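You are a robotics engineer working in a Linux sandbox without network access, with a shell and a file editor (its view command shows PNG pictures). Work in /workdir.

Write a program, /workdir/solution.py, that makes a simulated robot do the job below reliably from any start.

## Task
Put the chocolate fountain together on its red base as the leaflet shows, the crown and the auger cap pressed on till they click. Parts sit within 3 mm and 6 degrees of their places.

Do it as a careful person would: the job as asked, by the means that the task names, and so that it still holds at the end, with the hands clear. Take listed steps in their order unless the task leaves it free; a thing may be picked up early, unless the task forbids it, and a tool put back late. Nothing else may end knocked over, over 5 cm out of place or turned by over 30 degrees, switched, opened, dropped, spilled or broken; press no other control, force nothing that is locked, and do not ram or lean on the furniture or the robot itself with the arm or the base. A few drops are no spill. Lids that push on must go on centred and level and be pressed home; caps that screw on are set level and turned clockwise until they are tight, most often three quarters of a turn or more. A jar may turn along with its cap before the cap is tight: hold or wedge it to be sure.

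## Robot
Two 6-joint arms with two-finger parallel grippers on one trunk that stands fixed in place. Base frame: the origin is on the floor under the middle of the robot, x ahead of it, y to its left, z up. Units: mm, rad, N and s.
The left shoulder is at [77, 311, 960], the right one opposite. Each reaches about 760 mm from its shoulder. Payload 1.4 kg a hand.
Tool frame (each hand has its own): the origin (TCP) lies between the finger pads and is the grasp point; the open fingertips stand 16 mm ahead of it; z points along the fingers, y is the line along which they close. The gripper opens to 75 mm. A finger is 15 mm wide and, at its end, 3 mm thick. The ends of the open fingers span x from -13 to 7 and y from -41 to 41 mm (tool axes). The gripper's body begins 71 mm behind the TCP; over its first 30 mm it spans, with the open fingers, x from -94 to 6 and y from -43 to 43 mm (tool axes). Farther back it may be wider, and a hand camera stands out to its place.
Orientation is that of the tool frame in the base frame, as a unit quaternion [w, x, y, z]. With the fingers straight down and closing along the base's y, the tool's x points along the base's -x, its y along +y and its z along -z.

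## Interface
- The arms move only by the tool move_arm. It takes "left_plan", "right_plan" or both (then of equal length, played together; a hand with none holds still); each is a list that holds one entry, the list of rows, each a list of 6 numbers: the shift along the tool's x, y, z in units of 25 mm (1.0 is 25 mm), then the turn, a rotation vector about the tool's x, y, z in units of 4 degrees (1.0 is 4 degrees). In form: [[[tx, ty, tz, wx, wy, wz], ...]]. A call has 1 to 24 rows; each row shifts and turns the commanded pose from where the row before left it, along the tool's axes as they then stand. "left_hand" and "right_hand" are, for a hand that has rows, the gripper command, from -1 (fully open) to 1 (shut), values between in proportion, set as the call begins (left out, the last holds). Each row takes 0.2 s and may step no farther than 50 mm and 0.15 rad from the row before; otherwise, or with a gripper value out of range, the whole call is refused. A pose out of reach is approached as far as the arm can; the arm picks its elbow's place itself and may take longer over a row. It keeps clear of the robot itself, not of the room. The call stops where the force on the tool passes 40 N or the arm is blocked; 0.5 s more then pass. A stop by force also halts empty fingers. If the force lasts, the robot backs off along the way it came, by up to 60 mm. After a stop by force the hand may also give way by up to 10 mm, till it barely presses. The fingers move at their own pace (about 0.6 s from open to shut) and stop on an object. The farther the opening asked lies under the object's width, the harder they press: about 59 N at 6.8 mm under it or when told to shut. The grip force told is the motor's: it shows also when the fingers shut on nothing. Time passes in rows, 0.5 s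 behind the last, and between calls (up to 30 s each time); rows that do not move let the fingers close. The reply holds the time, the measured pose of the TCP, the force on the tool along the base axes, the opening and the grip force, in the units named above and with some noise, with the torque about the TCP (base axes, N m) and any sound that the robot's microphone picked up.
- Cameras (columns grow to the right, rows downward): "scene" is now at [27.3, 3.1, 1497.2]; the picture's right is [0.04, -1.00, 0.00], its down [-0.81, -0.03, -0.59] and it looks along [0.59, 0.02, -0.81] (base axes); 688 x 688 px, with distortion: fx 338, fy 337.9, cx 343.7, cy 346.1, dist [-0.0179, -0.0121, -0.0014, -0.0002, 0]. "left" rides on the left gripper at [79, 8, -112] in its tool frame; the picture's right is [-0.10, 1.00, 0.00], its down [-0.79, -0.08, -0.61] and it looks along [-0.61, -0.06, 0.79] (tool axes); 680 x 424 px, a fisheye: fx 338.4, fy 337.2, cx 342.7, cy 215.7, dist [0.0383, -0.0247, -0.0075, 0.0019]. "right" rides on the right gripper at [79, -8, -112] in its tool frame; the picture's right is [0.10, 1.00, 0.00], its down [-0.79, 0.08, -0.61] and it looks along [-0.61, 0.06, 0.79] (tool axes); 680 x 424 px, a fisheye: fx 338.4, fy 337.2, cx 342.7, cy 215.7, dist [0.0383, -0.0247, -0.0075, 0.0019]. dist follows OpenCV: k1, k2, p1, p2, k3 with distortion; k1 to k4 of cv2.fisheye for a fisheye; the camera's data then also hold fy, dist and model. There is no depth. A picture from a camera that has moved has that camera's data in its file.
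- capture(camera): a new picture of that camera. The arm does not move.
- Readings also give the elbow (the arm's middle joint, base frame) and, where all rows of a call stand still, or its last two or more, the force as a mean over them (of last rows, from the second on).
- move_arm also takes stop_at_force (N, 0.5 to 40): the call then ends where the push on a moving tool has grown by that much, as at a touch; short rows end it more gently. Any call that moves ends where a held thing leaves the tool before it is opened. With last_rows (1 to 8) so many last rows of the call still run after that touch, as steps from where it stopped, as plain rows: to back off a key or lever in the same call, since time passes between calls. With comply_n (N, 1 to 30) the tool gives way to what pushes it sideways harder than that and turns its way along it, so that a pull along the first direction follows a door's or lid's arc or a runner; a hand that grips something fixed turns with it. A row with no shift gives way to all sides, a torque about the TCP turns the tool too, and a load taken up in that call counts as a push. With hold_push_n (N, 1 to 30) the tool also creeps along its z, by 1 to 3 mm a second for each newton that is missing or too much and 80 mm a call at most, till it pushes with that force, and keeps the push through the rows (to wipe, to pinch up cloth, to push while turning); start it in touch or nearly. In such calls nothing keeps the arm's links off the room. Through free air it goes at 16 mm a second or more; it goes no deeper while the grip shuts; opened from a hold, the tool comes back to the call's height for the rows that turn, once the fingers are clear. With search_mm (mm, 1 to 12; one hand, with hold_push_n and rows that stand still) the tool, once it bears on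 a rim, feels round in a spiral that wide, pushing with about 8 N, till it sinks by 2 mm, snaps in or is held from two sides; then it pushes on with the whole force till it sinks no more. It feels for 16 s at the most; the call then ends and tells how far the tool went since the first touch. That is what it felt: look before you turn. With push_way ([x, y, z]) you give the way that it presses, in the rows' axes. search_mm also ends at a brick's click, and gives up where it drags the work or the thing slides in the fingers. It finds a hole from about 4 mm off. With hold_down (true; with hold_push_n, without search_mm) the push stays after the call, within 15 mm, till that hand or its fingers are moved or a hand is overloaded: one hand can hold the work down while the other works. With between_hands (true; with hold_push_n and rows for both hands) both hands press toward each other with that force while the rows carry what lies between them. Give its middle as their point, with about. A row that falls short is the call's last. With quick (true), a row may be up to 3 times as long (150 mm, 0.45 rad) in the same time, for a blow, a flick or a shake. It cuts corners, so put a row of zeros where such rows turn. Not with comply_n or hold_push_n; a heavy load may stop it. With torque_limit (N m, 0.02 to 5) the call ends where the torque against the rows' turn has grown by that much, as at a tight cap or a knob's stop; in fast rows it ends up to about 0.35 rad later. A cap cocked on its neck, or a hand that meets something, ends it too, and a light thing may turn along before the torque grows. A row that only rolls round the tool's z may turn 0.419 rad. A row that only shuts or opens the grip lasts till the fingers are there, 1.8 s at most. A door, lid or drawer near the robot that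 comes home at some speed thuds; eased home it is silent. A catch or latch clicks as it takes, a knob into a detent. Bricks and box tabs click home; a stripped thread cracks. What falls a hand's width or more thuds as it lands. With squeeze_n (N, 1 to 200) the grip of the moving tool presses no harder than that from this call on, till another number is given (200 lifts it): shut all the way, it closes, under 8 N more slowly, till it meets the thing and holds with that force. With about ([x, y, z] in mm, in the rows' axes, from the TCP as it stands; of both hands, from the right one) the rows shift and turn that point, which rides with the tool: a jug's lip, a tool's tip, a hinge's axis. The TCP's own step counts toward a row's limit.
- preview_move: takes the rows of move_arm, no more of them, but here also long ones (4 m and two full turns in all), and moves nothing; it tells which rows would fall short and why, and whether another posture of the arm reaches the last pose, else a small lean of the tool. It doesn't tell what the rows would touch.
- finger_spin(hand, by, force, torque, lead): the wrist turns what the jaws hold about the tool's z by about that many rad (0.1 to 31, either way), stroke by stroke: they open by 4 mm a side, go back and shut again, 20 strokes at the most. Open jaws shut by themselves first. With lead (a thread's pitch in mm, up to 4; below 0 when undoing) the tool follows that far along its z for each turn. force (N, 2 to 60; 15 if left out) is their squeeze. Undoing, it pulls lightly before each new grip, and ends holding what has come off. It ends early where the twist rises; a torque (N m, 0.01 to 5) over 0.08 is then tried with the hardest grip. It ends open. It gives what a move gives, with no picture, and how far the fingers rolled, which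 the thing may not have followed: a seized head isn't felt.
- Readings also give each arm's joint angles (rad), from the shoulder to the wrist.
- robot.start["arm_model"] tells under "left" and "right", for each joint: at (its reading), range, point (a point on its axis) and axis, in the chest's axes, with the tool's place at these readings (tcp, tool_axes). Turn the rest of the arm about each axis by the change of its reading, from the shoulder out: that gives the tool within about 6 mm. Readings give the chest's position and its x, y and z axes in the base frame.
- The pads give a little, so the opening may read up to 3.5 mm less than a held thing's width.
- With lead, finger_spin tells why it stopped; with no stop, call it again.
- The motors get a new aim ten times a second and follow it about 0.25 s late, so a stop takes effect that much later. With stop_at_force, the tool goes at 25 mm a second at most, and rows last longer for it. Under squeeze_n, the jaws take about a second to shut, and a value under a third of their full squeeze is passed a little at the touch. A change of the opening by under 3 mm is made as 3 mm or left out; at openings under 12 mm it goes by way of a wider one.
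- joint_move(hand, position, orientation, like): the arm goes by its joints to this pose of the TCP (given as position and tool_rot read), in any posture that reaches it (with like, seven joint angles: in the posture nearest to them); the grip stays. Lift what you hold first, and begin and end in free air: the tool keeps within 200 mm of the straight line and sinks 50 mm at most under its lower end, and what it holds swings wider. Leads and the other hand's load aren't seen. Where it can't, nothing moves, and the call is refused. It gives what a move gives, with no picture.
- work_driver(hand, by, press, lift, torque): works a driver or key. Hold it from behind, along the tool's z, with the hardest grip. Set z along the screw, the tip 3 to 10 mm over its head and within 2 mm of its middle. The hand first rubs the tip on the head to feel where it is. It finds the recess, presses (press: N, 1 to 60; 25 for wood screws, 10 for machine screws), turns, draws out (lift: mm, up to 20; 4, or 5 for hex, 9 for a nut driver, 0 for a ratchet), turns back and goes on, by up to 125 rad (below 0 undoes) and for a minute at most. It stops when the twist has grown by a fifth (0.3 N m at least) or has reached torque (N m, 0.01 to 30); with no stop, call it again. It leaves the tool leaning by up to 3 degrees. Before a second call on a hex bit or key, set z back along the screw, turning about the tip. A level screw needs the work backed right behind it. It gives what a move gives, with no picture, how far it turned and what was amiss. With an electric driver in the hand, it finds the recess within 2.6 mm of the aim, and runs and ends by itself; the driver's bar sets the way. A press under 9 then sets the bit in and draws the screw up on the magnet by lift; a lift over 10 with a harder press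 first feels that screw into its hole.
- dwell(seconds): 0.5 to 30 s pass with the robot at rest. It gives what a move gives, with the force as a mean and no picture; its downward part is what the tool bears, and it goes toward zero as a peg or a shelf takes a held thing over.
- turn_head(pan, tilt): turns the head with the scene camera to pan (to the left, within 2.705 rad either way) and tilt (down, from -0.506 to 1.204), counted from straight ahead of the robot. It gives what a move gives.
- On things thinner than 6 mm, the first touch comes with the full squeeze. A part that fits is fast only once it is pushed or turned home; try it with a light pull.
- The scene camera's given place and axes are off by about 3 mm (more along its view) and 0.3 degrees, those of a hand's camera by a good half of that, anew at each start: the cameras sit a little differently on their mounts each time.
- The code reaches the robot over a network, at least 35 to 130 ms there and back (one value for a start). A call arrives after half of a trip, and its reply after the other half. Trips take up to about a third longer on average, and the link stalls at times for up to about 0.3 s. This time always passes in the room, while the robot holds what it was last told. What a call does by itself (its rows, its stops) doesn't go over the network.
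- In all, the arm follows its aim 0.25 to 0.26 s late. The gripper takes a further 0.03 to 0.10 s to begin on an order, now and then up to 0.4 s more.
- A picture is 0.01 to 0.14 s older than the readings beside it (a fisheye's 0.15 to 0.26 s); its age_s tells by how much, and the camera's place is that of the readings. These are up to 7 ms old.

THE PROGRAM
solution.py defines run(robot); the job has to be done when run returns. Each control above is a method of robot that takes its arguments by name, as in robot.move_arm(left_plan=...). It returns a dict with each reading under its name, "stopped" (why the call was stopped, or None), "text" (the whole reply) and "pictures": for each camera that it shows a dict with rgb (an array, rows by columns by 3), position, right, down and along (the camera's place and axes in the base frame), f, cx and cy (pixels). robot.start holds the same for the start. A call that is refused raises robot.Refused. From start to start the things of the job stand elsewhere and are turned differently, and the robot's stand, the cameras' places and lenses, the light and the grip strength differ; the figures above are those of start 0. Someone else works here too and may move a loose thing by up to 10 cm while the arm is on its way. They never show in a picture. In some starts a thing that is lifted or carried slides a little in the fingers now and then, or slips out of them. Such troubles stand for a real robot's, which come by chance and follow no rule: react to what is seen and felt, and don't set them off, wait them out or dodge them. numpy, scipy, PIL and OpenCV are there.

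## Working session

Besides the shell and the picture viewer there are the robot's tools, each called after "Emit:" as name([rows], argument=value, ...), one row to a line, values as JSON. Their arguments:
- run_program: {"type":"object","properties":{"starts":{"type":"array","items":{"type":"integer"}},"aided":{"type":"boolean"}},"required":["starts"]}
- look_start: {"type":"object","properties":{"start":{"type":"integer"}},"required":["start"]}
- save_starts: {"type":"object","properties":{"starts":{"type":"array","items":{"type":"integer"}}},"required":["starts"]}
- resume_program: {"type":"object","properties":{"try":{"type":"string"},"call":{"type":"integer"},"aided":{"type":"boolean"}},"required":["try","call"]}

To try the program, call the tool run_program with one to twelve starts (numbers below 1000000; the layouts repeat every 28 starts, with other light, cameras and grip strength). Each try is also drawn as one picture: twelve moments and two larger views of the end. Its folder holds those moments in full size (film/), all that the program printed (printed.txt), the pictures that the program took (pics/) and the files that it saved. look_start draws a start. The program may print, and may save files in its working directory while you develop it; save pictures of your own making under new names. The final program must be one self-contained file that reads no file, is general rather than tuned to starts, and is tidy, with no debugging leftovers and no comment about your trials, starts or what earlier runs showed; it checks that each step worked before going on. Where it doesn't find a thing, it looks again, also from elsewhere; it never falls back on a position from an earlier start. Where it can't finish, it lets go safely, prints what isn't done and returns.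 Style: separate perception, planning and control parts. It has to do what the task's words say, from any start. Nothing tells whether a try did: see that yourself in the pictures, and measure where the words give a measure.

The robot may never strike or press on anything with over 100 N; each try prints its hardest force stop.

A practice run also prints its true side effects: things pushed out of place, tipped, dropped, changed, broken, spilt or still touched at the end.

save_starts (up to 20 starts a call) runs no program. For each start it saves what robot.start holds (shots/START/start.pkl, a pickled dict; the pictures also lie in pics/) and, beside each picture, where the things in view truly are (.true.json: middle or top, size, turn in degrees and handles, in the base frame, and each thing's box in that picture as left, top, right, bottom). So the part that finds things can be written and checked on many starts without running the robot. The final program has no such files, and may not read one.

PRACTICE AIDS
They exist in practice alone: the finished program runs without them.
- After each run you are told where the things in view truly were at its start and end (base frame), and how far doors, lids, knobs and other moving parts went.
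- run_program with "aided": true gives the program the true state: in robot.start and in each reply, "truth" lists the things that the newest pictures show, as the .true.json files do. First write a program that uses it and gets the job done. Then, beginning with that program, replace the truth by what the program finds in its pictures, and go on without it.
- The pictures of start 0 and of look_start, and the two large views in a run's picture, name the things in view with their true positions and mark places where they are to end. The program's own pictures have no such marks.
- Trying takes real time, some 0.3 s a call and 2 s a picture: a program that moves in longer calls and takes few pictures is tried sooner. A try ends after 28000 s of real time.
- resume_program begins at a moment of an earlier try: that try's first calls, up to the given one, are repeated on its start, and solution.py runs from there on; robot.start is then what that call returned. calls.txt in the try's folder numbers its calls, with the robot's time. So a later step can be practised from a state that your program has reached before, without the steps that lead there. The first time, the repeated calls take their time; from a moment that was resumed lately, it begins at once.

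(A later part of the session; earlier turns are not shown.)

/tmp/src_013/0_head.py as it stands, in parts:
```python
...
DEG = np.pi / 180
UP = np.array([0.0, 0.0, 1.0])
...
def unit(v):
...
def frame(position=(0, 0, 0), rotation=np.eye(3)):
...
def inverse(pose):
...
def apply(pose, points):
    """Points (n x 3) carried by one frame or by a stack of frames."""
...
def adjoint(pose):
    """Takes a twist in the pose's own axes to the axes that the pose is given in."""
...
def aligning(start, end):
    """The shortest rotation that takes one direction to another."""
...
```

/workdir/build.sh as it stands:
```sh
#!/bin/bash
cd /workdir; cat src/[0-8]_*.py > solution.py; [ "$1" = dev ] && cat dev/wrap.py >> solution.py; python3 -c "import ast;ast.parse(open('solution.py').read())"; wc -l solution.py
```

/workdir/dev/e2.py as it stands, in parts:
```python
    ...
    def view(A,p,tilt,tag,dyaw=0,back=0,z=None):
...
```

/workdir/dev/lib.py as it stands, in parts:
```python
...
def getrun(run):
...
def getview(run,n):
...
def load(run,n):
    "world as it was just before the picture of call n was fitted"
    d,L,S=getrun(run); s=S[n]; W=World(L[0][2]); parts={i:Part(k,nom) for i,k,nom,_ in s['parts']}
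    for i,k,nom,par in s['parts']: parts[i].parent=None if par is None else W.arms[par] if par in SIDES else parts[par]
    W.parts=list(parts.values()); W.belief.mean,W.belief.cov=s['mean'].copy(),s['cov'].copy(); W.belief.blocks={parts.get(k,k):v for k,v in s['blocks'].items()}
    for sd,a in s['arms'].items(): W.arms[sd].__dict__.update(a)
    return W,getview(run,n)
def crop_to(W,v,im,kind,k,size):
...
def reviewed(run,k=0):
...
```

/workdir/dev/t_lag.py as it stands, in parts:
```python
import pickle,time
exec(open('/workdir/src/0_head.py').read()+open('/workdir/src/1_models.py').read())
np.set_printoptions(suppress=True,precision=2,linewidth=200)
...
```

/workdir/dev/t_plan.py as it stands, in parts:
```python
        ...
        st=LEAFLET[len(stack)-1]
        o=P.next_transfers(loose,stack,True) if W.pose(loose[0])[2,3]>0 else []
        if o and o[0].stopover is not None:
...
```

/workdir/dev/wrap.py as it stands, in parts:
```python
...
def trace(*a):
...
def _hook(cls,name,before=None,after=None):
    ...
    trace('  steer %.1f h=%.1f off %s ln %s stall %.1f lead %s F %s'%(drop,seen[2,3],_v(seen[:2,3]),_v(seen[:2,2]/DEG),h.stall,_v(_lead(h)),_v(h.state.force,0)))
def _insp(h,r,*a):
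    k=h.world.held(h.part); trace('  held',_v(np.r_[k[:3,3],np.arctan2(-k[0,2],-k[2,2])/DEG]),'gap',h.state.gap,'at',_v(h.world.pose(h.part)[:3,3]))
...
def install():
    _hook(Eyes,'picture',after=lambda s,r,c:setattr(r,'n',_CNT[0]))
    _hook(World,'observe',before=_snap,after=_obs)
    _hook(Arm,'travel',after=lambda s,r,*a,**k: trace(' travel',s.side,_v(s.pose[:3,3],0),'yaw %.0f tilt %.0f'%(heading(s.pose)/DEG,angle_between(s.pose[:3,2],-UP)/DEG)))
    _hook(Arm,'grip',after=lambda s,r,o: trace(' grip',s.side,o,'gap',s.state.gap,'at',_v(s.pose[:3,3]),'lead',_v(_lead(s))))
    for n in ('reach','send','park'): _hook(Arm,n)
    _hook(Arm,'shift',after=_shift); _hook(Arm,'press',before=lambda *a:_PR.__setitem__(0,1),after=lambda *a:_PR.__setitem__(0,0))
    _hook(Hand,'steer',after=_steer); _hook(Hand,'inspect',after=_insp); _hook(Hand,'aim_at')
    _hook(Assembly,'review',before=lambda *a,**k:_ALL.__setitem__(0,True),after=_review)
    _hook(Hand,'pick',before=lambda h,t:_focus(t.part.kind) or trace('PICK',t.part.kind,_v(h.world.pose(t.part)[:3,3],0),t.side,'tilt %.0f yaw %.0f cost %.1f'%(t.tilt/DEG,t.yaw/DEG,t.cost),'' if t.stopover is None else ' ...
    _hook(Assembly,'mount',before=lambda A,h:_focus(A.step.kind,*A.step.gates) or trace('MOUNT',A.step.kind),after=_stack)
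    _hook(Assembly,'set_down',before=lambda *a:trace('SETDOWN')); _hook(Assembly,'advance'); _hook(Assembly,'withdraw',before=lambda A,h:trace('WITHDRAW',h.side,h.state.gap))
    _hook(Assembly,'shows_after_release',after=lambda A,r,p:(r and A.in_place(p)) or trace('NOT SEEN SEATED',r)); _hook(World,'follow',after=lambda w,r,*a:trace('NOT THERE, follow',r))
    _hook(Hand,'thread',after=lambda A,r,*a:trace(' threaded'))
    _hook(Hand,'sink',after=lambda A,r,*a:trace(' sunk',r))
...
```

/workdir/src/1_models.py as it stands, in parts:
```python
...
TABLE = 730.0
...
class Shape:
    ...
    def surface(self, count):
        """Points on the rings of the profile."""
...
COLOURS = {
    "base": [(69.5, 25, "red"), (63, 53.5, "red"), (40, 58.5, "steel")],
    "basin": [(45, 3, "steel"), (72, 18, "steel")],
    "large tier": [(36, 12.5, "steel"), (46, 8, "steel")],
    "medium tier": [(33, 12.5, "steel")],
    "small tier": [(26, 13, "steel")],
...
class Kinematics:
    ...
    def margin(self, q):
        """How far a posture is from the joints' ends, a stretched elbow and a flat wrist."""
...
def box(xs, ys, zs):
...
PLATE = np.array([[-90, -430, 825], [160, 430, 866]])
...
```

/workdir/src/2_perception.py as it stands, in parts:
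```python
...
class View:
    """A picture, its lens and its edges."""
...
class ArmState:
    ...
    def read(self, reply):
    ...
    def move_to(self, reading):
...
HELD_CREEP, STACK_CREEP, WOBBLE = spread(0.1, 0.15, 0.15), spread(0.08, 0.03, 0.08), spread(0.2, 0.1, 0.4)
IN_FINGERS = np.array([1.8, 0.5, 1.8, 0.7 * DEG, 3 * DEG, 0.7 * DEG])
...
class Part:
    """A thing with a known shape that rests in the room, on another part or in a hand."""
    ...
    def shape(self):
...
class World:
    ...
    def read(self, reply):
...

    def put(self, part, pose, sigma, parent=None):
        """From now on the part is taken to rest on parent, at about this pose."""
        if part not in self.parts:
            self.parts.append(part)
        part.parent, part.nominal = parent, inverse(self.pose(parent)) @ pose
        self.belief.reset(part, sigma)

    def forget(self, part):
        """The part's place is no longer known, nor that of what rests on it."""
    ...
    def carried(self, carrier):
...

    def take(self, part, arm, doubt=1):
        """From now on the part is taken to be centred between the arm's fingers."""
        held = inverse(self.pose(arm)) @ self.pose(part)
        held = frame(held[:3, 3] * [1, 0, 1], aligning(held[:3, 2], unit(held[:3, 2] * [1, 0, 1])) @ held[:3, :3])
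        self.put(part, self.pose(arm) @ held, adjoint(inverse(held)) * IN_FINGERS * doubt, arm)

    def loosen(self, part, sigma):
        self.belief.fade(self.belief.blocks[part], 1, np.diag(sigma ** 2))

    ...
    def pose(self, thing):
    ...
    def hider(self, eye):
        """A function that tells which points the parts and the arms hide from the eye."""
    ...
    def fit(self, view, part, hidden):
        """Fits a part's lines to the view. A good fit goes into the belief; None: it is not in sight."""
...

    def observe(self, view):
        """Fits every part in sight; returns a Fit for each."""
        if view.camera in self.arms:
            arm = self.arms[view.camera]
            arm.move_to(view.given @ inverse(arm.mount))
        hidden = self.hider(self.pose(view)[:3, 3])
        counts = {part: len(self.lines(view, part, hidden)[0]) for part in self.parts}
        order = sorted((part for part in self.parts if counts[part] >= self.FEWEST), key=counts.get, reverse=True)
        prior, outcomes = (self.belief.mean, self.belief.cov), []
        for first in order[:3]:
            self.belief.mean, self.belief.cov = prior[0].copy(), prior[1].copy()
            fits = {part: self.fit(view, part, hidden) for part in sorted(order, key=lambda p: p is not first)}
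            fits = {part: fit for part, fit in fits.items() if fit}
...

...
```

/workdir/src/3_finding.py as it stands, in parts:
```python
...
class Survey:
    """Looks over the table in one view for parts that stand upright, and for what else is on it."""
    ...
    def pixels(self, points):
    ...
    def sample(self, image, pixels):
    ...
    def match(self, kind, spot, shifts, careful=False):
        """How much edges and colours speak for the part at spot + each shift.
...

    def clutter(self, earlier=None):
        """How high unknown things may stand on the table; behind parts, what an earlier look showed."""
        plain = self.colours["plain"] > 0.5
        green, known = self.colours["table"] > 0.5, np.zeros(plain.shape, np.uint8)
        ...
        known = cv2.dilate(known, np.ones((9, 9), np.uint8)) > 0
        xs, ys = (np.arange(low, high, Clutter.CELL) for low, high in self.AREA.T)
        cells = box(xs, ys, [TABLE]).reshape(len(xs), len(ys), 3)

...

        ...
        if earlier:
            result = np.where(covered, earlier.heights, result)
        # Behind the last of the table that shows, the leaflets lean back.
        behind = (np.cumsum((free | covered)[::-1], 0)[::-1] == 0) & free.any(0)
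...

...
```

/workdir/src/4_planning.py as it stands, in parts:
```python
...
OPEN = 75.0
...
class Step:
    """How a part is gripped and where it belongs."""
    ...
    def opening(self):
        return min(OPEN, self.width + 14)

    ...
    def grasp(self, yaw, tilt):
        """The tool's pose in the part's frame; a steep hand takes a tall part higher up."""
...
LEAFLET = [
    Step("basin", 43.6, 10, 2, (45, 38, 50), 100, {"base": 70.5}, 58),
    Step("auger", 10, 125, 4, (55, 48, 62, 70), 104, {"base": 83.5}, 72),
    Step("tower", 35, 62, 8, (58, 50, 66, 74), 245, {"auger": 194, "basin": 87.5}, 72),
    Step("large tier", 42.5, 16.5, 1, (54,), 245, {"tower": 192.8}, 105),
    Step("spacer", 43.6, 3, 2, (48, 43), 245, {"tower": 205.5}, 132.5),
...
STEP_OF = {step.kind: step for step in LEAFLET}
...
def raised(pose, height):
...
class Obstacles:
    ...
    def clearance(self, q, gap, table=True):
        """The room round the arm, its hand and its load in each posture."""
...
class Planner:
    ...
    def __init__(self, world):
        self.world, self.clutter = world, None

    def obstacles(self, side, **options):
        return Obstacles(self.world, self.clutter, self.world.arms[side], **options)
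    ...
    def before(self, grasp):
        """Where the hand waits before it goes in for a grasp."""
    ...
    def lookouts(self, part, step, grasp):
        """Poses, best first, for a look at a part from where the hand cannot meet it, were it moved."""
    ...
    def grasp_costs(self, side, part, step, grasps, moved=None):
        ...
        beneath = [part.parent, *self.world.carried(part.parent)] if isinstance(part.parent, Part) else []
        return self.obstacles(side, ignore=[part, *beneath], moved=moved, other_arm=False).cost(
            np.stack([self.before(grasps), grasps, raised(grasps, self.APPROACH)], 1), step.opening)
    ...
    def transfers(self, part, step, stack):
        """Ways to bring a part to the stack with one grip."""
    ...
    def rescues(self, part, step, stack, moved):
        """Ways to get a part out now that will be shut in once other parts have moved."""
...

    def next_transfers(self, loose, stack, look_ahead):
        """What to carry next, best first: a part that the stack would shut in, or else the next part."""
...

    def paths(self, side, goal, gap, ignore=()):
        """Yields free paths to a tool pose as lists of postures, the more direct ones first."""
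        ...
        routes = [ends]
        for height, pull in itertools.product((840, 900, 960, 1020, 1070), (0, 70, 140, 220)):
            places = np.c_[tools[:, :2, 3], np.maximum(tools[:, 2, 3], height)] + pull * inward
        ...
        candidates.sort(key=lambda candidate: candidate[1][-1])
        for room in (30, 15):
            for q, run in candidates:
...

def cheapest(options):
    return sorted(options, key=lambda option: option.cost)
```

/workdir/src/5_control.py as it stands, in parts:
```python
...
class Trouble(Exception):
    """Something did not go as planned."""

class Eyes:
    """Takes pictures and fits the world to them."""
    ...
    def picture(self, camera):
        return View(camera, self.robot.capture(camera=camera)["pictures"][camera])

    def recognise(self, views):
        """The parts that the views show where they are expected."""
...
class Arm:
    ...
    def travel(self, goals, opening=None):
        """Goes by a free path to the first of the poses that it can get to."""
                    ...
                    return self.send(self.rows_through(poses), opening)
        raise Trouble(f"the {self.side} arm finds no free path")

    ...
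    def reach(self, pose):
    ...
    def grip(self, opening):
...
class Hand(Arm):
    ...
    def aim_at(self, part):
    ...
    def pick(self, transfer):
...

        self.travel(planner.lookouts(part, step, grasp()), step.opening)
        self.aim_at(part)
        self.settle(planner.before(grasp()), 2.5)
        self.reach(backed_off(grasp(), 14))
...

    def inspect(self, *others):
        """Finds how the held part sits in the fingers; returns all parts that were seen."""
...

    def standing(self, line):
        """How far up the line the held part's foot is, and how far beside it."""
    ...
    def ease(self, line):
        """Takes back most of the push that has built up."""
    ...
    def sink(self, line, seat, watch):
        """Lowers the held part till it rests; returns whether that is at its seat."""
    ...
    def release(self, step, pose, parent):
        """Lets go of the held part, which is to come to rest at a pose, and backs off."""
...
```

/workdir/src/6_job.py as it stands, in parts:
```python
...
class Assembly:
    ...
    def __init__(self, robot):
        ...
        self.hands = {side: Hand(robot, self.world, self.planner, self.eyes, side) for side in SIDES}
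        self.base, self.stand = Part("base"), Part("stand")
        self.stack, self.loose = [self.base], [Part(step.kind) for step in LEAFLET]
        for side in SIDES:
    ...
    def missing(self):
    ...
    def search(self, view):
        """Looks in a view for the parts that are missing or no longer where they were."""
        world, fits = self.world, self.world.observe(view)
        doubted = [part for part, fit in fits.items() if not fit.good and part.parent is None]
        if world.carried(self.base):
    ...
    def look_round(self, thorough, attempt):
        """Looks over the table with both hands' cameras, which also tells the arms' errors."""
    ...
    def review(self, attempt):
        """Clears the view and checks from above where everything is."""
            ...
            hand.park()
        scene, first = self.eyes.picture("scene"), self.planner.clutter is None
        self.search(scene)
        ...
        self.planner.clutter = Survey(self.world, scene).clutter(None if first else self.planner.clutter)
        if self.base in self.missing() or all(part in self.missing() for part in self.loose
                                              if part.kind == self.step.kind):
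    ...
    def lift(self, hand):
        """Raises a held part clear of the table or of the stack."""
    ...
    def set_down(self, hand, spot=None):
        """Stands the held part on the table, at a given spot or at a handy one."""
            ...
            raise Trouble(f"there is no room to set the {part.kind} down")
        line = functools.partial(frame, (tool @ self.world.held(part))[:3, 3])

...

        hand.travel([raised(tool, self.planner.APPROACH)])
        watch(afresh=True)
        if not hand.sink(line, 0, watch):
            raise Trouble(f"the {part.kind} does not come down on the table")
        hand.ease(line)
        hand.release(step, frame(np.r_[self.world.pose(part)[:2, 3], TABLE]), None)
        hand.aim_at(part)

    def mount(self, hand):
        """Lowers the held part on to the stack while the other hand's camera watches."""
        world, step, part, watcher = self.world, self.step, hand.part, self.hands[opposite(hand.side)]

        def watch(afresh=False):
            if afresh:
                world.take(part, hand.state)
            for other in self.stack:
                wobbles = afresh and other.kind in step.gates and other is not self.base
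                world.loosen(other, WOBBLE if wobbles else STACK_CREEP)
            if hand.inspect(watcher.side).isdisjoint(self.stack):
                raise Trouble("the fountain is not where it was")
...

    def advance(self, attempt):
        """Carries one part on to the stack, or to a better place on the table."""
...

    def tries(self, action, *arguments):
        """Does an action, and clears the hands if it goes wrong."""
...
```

```bash
cd /workdir/dev; export OMP_NUM_THREADS=1 OPENBLAS_NUM_THREADS=1; python3 ov.py 014_start49 97,104,130,145 1.6 auger 370 678 | cut -c1-150; python3 - <<'E'
from lib import *
for n in (97,104,120,123,130):
    W,v=load('014_start49',n); a=[p for p in W.parts if p.kind=='auger'][0]; f=lambda: apply(W.pose(a),[[0,0,0],[0,0,130]]).round(1).tolist()
    b=f(); W.observe(v); print(n,b,'->',f(),'tool',W.pose(W.arms['right'])[:3,3])
E
```

```text
97 right auger:89/0.70
104 right auger:136/0.57 tower:77/0.94
130 right auger:132/0.89 tower:57/0.98
145 right auger:97/0.80
97 [[535.1, -216.3, 739.9], [534.9, -216.1, 869.9]] -> [[535.0, -216.3, 740.0], [534.3, -216.3, 870.0]] tool [ 494.16 -204.59  931.15]
104 [[535.0, -216.3, 740.0], [534.3, -216.3, 870.0]] -> [[534.9, -216.5, 740.6], [533.7, -216.3, 870.6]] tool [ 516.89 -209.27  887.32]
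120 [[535.0, -216.4, 740.2], [534.3, -216.4, 870.2]] -> [[535.0, -216.5, 740.2], [534.3, -216.4, 870.2]] tool [ 316.8  -448.33 1011.57]
123 [[536.9, -210.0, 740.0], [536.9, -210.0, 870.0]] -> [[537.0, -210.2, 740.1], [537.5, -210.5, 870.1]] tool [ 496.11 -199.57  926.69]
130 [[537.0, -210.1, 740.3], [537.5, -210.7, 870.3]] -> [[537.4, -210.1, 740.3], [539.2, -210.5, 870.2]] tool [ 521.28 -206.07  890.8 ]
```

View /workdir/dev/a.png

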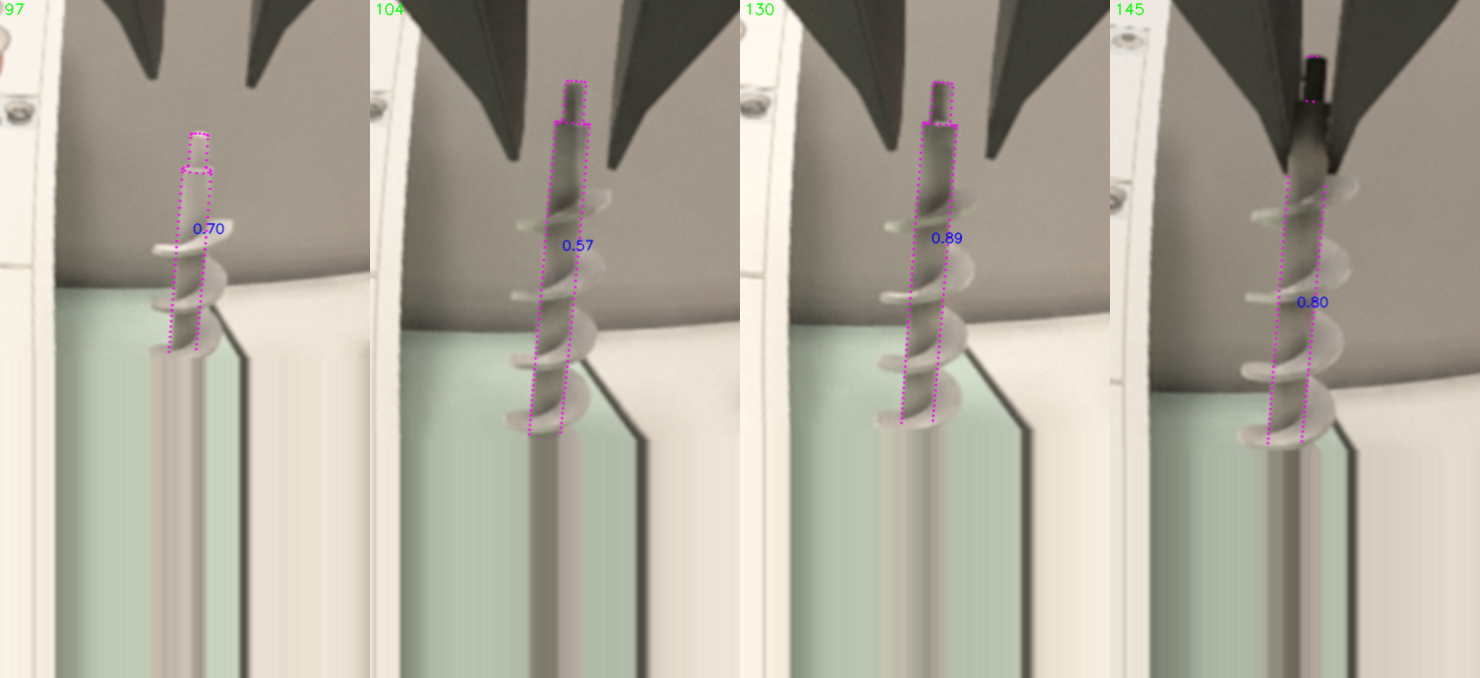

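```bash
cd /workdir/dev; cat > t_heldq.py <<'E'
import re,glob,sys,collections,numpy as np
short=lambda k:{'large tier':'lar','medium tier':'med','small tier':'sml','basin':'bsn'}.get(k,k[:3])
Q=collections.defaultdict(list); H=collections.defaultdict(list)
for pre in sys.argv[1].split(','):
  for f in sorted(glob.glob('/workdir/runs/%s*/trace.txt'%pre)):
    kind=side=None; sees=[]; prev=None
    for l in open(f):
        m=re.match(r'\[(\d+)\] PICK (.+?) [-\d,]+ (left|right)',l)
        if m: kind,side=short(m[2]),m[3][:2]; prev=None
        if ' see '+str(side) in l: sees=[int(x) for x in re.findall(r'\b%s:(\d+)'%kind,l)]
        if ' held ' in l and sees:
            Q[kind].append(max(sees)); h=np.array([float(x) for x in l.split()[2].split(',')])
            if prev is not None and np.abs(h-prev).max()>1.5: print(f.split('/')[3],l.split()[0],kind,prev,'->',h,'q',max(sees))
            prev=h
for k,v in Q.items(): print(k,len(v),np.percentile(v,[0,5,25,50,100]))
E
python3 t_heldq.py 013,014_start29,014_start32,014_start4
```

```text
013_start31 [112] aug [106.7   0.5  89.6  52.4] -> [111.3  -0.2  83.6  55. ] q 76
013_start31 [425] spa [ 9.9  0.1 16.6 47.3] -> [10.6 -0.2 15.5 49.1] q 77
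013_start48 [164] aug [112.3  -0.4  86.2  53.6] -> [ 1.17e+02 -1.00e-01  7.94e+01  5.80e+01] q 110Traceback (most recent call last):
  File "/workdir/dev/t_heldq.py", line 12, in <module>
    Q[kind].append(max(sees)); h=np.array([float(x) for x in l.split()[2].split(',')])
                                           ~~~~~^^^
ValueError: could not convert string to float: 'move_arm'
```

```bash
cd /workdir/dev; sed -i "s/if ' held ' in l and sees/if ']   held ' in l and sees/; s/prev,'->',h,/prev.tolist(),'->',h.tolist(),/" t_heldq.py; python3 t_heldq.py 013,014_start29,014_start32,014_start4
```

```text
013_start31 [112] aug [106.7, 0.5, 89.6, 52.4] -> [111.3, -0.2, 83.6, 55.0] q 76
013_start31 [425] spa [9.9, 0.1, 16.6, 47.3] -> [10.6, -0.2, 15.5, 49.1] q 77
013_start48 [164] aug [112.3, -0.4, 86.2, 53.6] -> [117.0, -0.1, 79.4, 58.0] q 110
014_start29 [493] spa [11.4, -0.2, 15.4, 49.3] -> [13.3, -0.6, 13.7, 49.5] q 90
014_start32 [399] spa [9.1, -0.2, 16.2, 46.8] -> [9.2, -0.0, 16.1, 48.6] q 86
014_start45 [59] bsn [15.3, 0.4, 21.8, 44.9] -> [16.0, 0.2, 20.2, 45.2] q 67
014_start45 [236] lar [20.2, -0.1, 24.5, 52.9] -> [22.3, -0.9, 21.9, 54.8] q 53
014_start48 [118] aug [110.8, -0.5, 87.0, 53.4] -> [114.2, -0.0, 83.0, 54.3] q 105
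014_start48 [409] spa [10.6, 0.3, 18.5, 48.8] -> [11.1, -0.1, 16.0, 48.8] q 80
014_start49 [151] aug [109.2, 1.1, 85.4, 54.0] -> [112.7, -0.0, 81.4, 54.9] q 74
014_start49 [330] spa [11.8, -0.2, 15.3, 50.3] -> [11.0, 0.1, 16.0, 47.7] q 93
bsn 24 [60.   61.   64.75 69.   79.  ]
aug 28 [ 61.    66.05  75.75  87.   116.  ]
tow 38 [75.   77.   83.25 85.   94.  ]
lar 21 [53. 58. 70. 75. 80.]
spa 37 [ 62.   72.8  80.   83.  100. ]
med 21 [63. 65. 70. 72. 79.]
sml 17 [64.  66.4 71.  74.  89. ]
cro 14 [ 74.   77.9  81.5  84.  111. ]
cap 144 [ 74.  84.  90.  96. 100.]
```

```bash
cd /workdir; python3 - <<'E'
def sub(path,old,new):
    s=open(path).read(); assert s.count(old)==1,(path,s.count(old),old[:60]); open(path,'w').write(s.replace(old,new))
def between(path,a,b,new):
    s=open(path).read(); i=s.index(a); j=s.index(b,i); open(path,'w').write(s[:i]+new+s[j:])
M,P,F,L,C,J=['src/%s.py'%n for n in ('1_models','2_perception','3_finding','4_planning','5_control','6_job')]
# perception
between(P,"    def take(self","    def loosen(",'''    def take(self, part, arm, doubt=1, slide=0):
        """From now on the part is taken to be centred between the arm's fingers, and lower by slide."""
        held = inverse(self.pose(arm)) @ self.pose(part) @ frame(-UP * slide)
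        held = frame(held[:3, 3] * [1, 0, 1], aligning(held[:3, 2], unit(held[:3, 2] * [1, 0, 1])) @ held[:3, :3])
        self.put(part, self.pose(arm) @ held, adjoint(inverse(held)) * IN_FINGERS * doubt, arm)

    @contextlib.contextmanager
    def supposing(self, part):
        """Whatever is learnt within is dropped again."""
        saved = self.belief.mean.copy(), self.belief.cov.copy(), part.nominal
        yield
        self.belief.mean, self.belief.cov, part.nominal = saved

''')
between(P,"    def observe(self","        counts =",'''    def retake(self, part, views):
        """Drops what is known of how a held part sits, but for how far the views show it to have slid."""
        arm = part.parent
        room = part.shape.height + 12 - inverse(self.held(part))[2, 3]

        def merit(slide):
            with self.supposing(part):
                self.take(part, arm, 1.3, slide)
                fits = [fit for view in views if (fit := self.fit(view, part, self.hider(self.pose(view)[:3, 3])))]
            quality = sum(fit.quality * fit.points for fit in fits) / max(1, sum(fit.points for fit in fits))
            return quality - 0.08 * bool(slide)

        self.take(part, arm, 1.3, max(np.arange(-5, max(room, 6), 5), key=merit))

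    def observe(self, view):
        """Fits every part in sight; returns a Fit for each."""
        hidden = self.hider(self.pose(view)[:3, 3])
''')
sub(P,'''    def put(self, part''','''    def read_view(self, view):
        """A hand's picture tells where its arm has come to rest."""
        if view.camera in self.arms:
            arm = self.arms[view.camera]
            arm.move_to(view.given @ inverse(arm.mount))

    def put(self, part''')
sub(C,'''        return View(camera, self.robot.capture(camera=camera)["pictures"][camera])
''','''        view = View(camera, self.robot.capture(camera=camera)["pictures"][camera])
        self.world.read_view(view)
        return view
''')
# clutter memory
sub(F,'''    def clutter(self, earlier=None):
        """How high unknown things may stand on the table; behind parts, what an earlier look showed."""
''','''    def silhouette(self, bodies):
        """The pixels that convex bodies cover, with a margin."""
        mask = np.zeros(self.view.size[::-1], np.uint8)
        for points in bodies:
            cv2.fillConvexPoly(mask, cv2.convexHull(np.rint(self.pixels(points)).astype(np.int32)), 1)
        return cv2.dilate(mask, np.ones((9, 9), np.uint8)) > 0

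    def clutter(self, earlier=None):
        """How high unknown things may stand on the table; behind parts that are off it, what an earlier look showed."""
''')
between(F,"        plain = self.colours[\"plain\"] > 0.5","        xs, ys =",'''        green, plain = self.colours["table"] > 0.5, self.colours["plain"] > 0.5
        bodies = {part: apply(self.world.pose(part), part.shape.surface(12)) for part in self.world.parts}
        known = self.silhouette([box(PLATE[:, 0], np.linspace(*PLATE[:, 1], 9), PLATE[:, 2]), *bodies.values()])
''')
sub(F,'''            result = np.where(covered, earlier.heights, result)
''','''            aloft = self.silhouette(body for part, body in bodies.items() if part.parent)
            result = np.where(self.sample(aloft, self.pixels(cells)), earlier.heights, result)
''')
# planning
sub(L,"min(OPEN, self.width + 14)","np.clip(self.width + 14, 38, OPEN)")
sub(L,'Step("auger", 10, 125, 4, (55, 48, 62, 70), 104,','Step("auger", 10, 129, 4, (55, 48, 62, 70), 112,')
sub(L,"moved=moved, other_arm=False).cost(","moved=moved).cost(")
sub(L,'''        self.world, self.clutter = world, None
''','''        self.world, self.clutter = world, None
        self.tried = []     # the transfers that have been begun
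''')
between(L,"    def next_transfers(","    def paths(",'''    def novel(self, options):
        """The options, best first; one that was tried in vain counts as worse."""
        def cost(option):
            same = [old for old in self.tried if (old.part, old.side) == (option.part, option.side)]
            return option.cost + sum(0.4 + 1.2 * (old.tilt == option.tilt) for old in same)
        return sorted(options, key=cost)

    def next_transfers(self, loose, stack, look_ahead):
        """Yields what to carry next, best first: a part that the stack would shut in, or else the next part."""
        steps, base, moved = LEAFLET[len(stack) - 1:], self.world.pose(stack[0]), {}
        known = [(part, step) for part, step in zip(loose, steps) if part in self.world.parts]
        for part, step in known if look_ahead else ():
            if moved:
                yield from self.novel(self.rescues(part, step, stack, moved))
            moved[part] = raised(base, step.seat)
        parts = [part for part, step in known if step.kind == steps[0].kind]
        parts = [part for part in parts if part.parent is stack[0]] or parts
        direct = self.novel(option for part in parts for option in self.transfers(part, steps[0], stack))
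        yield from (option for option in direct if option.cost < self.TIGHT + 1)
        relays = [option for part in parts for option in self.relays(part, steps[0], stack)]
        yield from self.novel(relays + [option for option in direct if option.cost >= self.TIGHT + 1])

''')
s=open(L).read(); s=s[:s.index("\n\ndef cheapest(")]; open(L,'w').write(s)
# control
sub(C,'''class Eyes:''','''class NoPath(Trouble):
    """A move was not begun, as there is no way to its goal."""


class Eyes:''')
sub(C,'raise Trouble(f"the {self.side} arm finds no free path")','raise NoPath(f"the {self.side} arm finds no free path")')
between(C,"    def inspect(self","    def standing(",'''    def inspect(self, *others, afresh=False):
        """Finds how the held part sits in the fingers; returns all parts that were seen."""
        part, views = self.part, [self.eyes.picture(camera) for camera in (self.side, *others)]
        self.world.loosen(part, HELD_CREEP)
        seen = set() if afresh else self.eyes.recognise(views[:1])
        if part not in seen:
            self.world.retake(part, views)
            seen = self.eyes.recognise(views[:1])
        if part not in seen:
            self.world.take(part, self.state, doubt=3)
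            seen = self.eyes.recognise(views[:1])
        seen |= self.eyes.recognise(views[1:])
        if part not in seen:
            raise Trouble(f"the {part.kind} does not show between the fingers")
        return seen

    def grip_height(self):
        """How far up the held part the fingers are."""
        return inverse(self.world.held(self.part))[2, 3]

''')
# job
sub(J,'''        self.base, self.stand = Part("base"), Part("stand")
''','''        self.base, self.stand, self.background = Part("base"), Part("stand"), None
''')
sub(J,"if not fit.good and part.parent is None]","if not fit.good and part.parent is None and part.kind in COLOURS]")
between(J,"        scene, first = self.eyes","        if self.base in self.missing()",'''        scene, first = self.eyes.picture("scene"), self.background is None
        self.search(scene)
        if first or self.missing():
            self.planner.clutter = Survey(self.world, scene).clutter(self.background)
            self.look_round(first, attempt)
            self.world.observe(scene)
        self.planner.clutter = Survey(self.world, scene).clutter(self.background)
        self.background = self.background or self.planner.clutter
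''')
between(J,"        line = functools.partial(frame, (tool","    def mount(",'''        hand.travel([raised(tool, self.planner.APPROACH)])
        hand.inspect(afresh=True)
        self.lower(hand, (tool @ self.world.held(part))[:3, 3])

    def lower(self, hand, spot):
        """Lets the held part down on to a spot on the table below it."""
        part, line = hand.part, functools.partial(frame, np.r_[spot[:2], TABLE])
        hand.sink(line, 0, hand.inspect)
        hand.ease(line)
        hand.release(STEP_OF[part.kind], frame(np.r_[self.world.pose(part)[:2, 3], TABLE]), None)
        hand.aim_at(part)

''')
sub(J,'''            if afresh:
                world.take(part, hand.state)
            for other''','''            for other''')
sub(J,"hand.inspect(watcher.side).isdisjoint","hand.inspect(watcher.side, afresh=afresh).isdisjoint")
between(J,"    def advance(","    def tries(",'''    def pick_next(self, attempt):
        """Grips the part that is to be carried next; returns the hand and the transfer."""
        for transfer in self.planner.next_transfers(self.loose, self.stack, look_ahead=attempt < 4):
            with contextlib.suppress(NoPath):
                self.hands[transfer.side].pick(transfer)
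                return self.hands[transfer.side], transfer
        raise Trouble(f"the {self.step.kind} is out of reach")

    def advance(self, attempt):
        """Carries one part on to the stack, or to a better place on the table."""
        self.review(attempt)
        for hand in self.hands.values():
            if hand.part:
                once_more = hand.part.kind == self.step.kind and attempt % 2
                return self.mount(hand) if once_more else self.set_down(hand)
        hand, transfer = self.pick_next(attempt)
        gripped_at, on_table = hand.grip_height(), self.world.pose(hand.part)[2, 3] < TABLE + 3
        self.lift(hand)
        hand.inspect(afresh=True)
        if on_table and hand.grip_height() > gripped_at + 12:
            self.lower(hand, self.world.pose(hand.part)[:3, 3])
            raise Trouble(f"the {transfer.part.kind} has slid in the fingers")
        if transfer.stopover is None:
            self.mount(hand)
        else:
            self.set_down(hand, transfer.stopover)
            self.planner.tried.clear()

    def withdraw(self, hand):
        """Gets a hand out from among the things after any trouble."""
        hand.lead, hand.stall = np.zeros(6), 0.0
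        if hand.part:
            hand.grip(0)
            if hand.state.gap > 4:
                return self.lift(hand)
            self.world.forget(hand.part)
        if hand.state.gap < hand.opening - 4:
            hand.grip(hand.opening)
        if self.planner.obstacles(hand.side).clearance(hand.state.q, hand.state.gap) < 20:
            hand.reach(self.planner.before(hand.pose))

''')
sub(C,'''        self.travel(planner.lookouts(part, step, grasp()), step.opening)
''','''        self.travel(planner.lookouts(part, step, grasp()), step.opening)
        planner.tried.append(transfer)
''')
s=open('dev/lib.py').read()
s=s.replace("    return W,getview(run,n)","    v=getview(run,n); W.read_view(v)\n    return W,v"); open('dev/lib.py','w').write(s)
s=open('dev/t_plan.py').read()
s=s.replace("o=P.next_transfers(loose,stack,True) if","o=list(itertools.islice(P.next_transfers(loose,stack,True),1)) if"); open('dev/t_plan.py','w').write(s)
s=open('dev/wrap.py').read()
s=s.replace("def _insp(h,r,*a):","def _insp(h,r,*a,**kw):").replace("_hook(Hand,'thread',after=lambda A,r,*a:","_hook(Assembly,'lower',before=lambda *a:trace('LOWER')); _hook(Hand,'thread',after=lambda A,r,*a:")
open('dev/wrap.py','w').write(s)
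E
./build.sh dev; cd dev; export OMP_NUM_THREADS=1 OPENBLAS_NUM_THREADS=1; cat > t_slide.py <<'E'
from lib import *
import re
for run in sys.argv[1].split(','):
    d,L,S=getrun(run); ns=[int(m) for m in re.findall(r'\[(\d+)\]   held',open(d+'/trace.txt').read())][:int(sys.argv[2])]; out=[]
    for n in ns:
        two=n-1 in S; W,v=load(run,n-1 if two else n); views=[v]+([getview(run,n)] if two else [])
        for x in views: W.read_view(x)
        part=[p for p in W.parts if isinstance(p.parent,ArmState)][0]; h=lambda: inverse(W.held(part))[2,3]
        a=h(); t=time.time(); W.retake(part,views); b=h(); f=W.observe(v).get(part)
        if abs(b-a)>1 or not f.good: out.append('%d %s %.0f->%.0f q%.2f %.1fs'%(n,part.kind[:3],a,h(),f.quality,time.time()-t))
    print(run,len(ns),out)
E
python3 t_slide.py 014_start39 11 & python3 t_slide.py 014_start32,014_start45 99; wait; python3 t_plan.py 014_start49:2
```

```text
1986 solution.py
014_start39 11 ['158 tow 77->112 q0.50 0.4s', '176 tow 70->115 q0.91 0.7s', '179 tow 70->115 q0.89 0.7s', '184 tow 70->115 q0.91 0.7s', '189 tow 70->115 q0.89 0.7s']
014_start32 31 ['404 spa 18->17 q0.86 0.2s']
014_start45 33 []
014_start49:2 [403.  44.] 25s lar:r54 3.2 | spa:r48 2.3 | RELAY crown [225.  82.]->[376. 224.] l-18 4.7
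```

```bash
cd /workdir/dev; export OMP_NUM_THREADS=1 OPENBLAS_NUM_THREADS=1; cat > t_opts.py <<'E'
from lib import *
run,k,nst=sys.argv[1],int(sys.argv[2]),int(sys.argv[3])
W,P,v=reviewed(run,k); base=[p for p in W.parts if p.kind=='base'][0]
stack=[base]+sorted(W.carried(base),key=lambda p:W.pose(p)[2,3]); loose=[]
for st in LEAFLET[len(stack)-1:]: loose.append([p for p in W.parts if p.kind==st.kind and p not in loose+stack][0])
for o in itertools.islice(P.next_transfers(loose,stack,False),nst):
    g=W.pose(o.part)@o.step.grasp(o.yaw,o.tilt); n=len(list(itertools.islice(P.paths(o.side,P.before(g),o.step.opening),4)))
    print(o.part.kind,o.side,round(o.tilt/DEG),round(o.yaw/DEG),'%.1f'%o.cost,o.stopover,'paths',n)
E
python3 t_opts.py 014_start49 -1 8; python3 - <<'E'
from lib import *
d,L,S=getrun('014_start49'); print([L[n][0] for n in range(410,420)])
d,L,S=getrun('014_start29'); print([(L[n][0],L[n][2]['text'][:200] if L[n][0]=='preview_move' else '') for n in range(26,32)])
E
```

```text
spacer right 48 90 2.3 None paths 0
spacer right 43 90 2.8 None paths 0
spacer right 48 90 4.3 [ 472. -136.  730.] paths 0
spacer left -30 -72 5.0 [424. 200. 730.] paths 4
spacer left -18 -48 5.7 [424. 200. 730.] paths 4
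spacer right 36 90 5.9 [ 472. -136.  730.] paths 0
['move_arm', 'preview_move', 'move_arm', 'capture', 'capture', 'capture', 'capture', 'capture', 'capture', 'capture']
[('preview_move', 'every row is in reach'), ('move_arm', ''), ('capture', ''), ('capture', ''), ('preview_move', 'every row is in reach'), ('move_arm', '')]
```

```bash
cd /workdir; sed -i 's/(0, 70, 140, 220))/(0, 70, 140, 220, -80))/; s/for room in (30, 15):/for room in (30, 16, 9):/' src/4_planning.py; ./build.sh dev; cat > dev/sum.sh <<'E'
#!/bin/bash
# sum.sh run-prefix : the key lines of each try
for d in /workdir/runs/$1*; do echo "== $(basename $d)"; grep -E "TROUBLE|NOT |RELAY|!!|Traceback|Error|sunk False|FOUND" $d/trace.txt | tail -n +2 | grep -v "heard: snap'\]\|FOUND stn [-0-9,]*$\|TROUBLE in send" | sed 's/TROUBLE in/T:/; s/move_arm stopped in//' | awk '!s[substr($0,index($0," "))]++' | cut -c1-${2:-100}; done
E
```

```text
1986 solution.py
```

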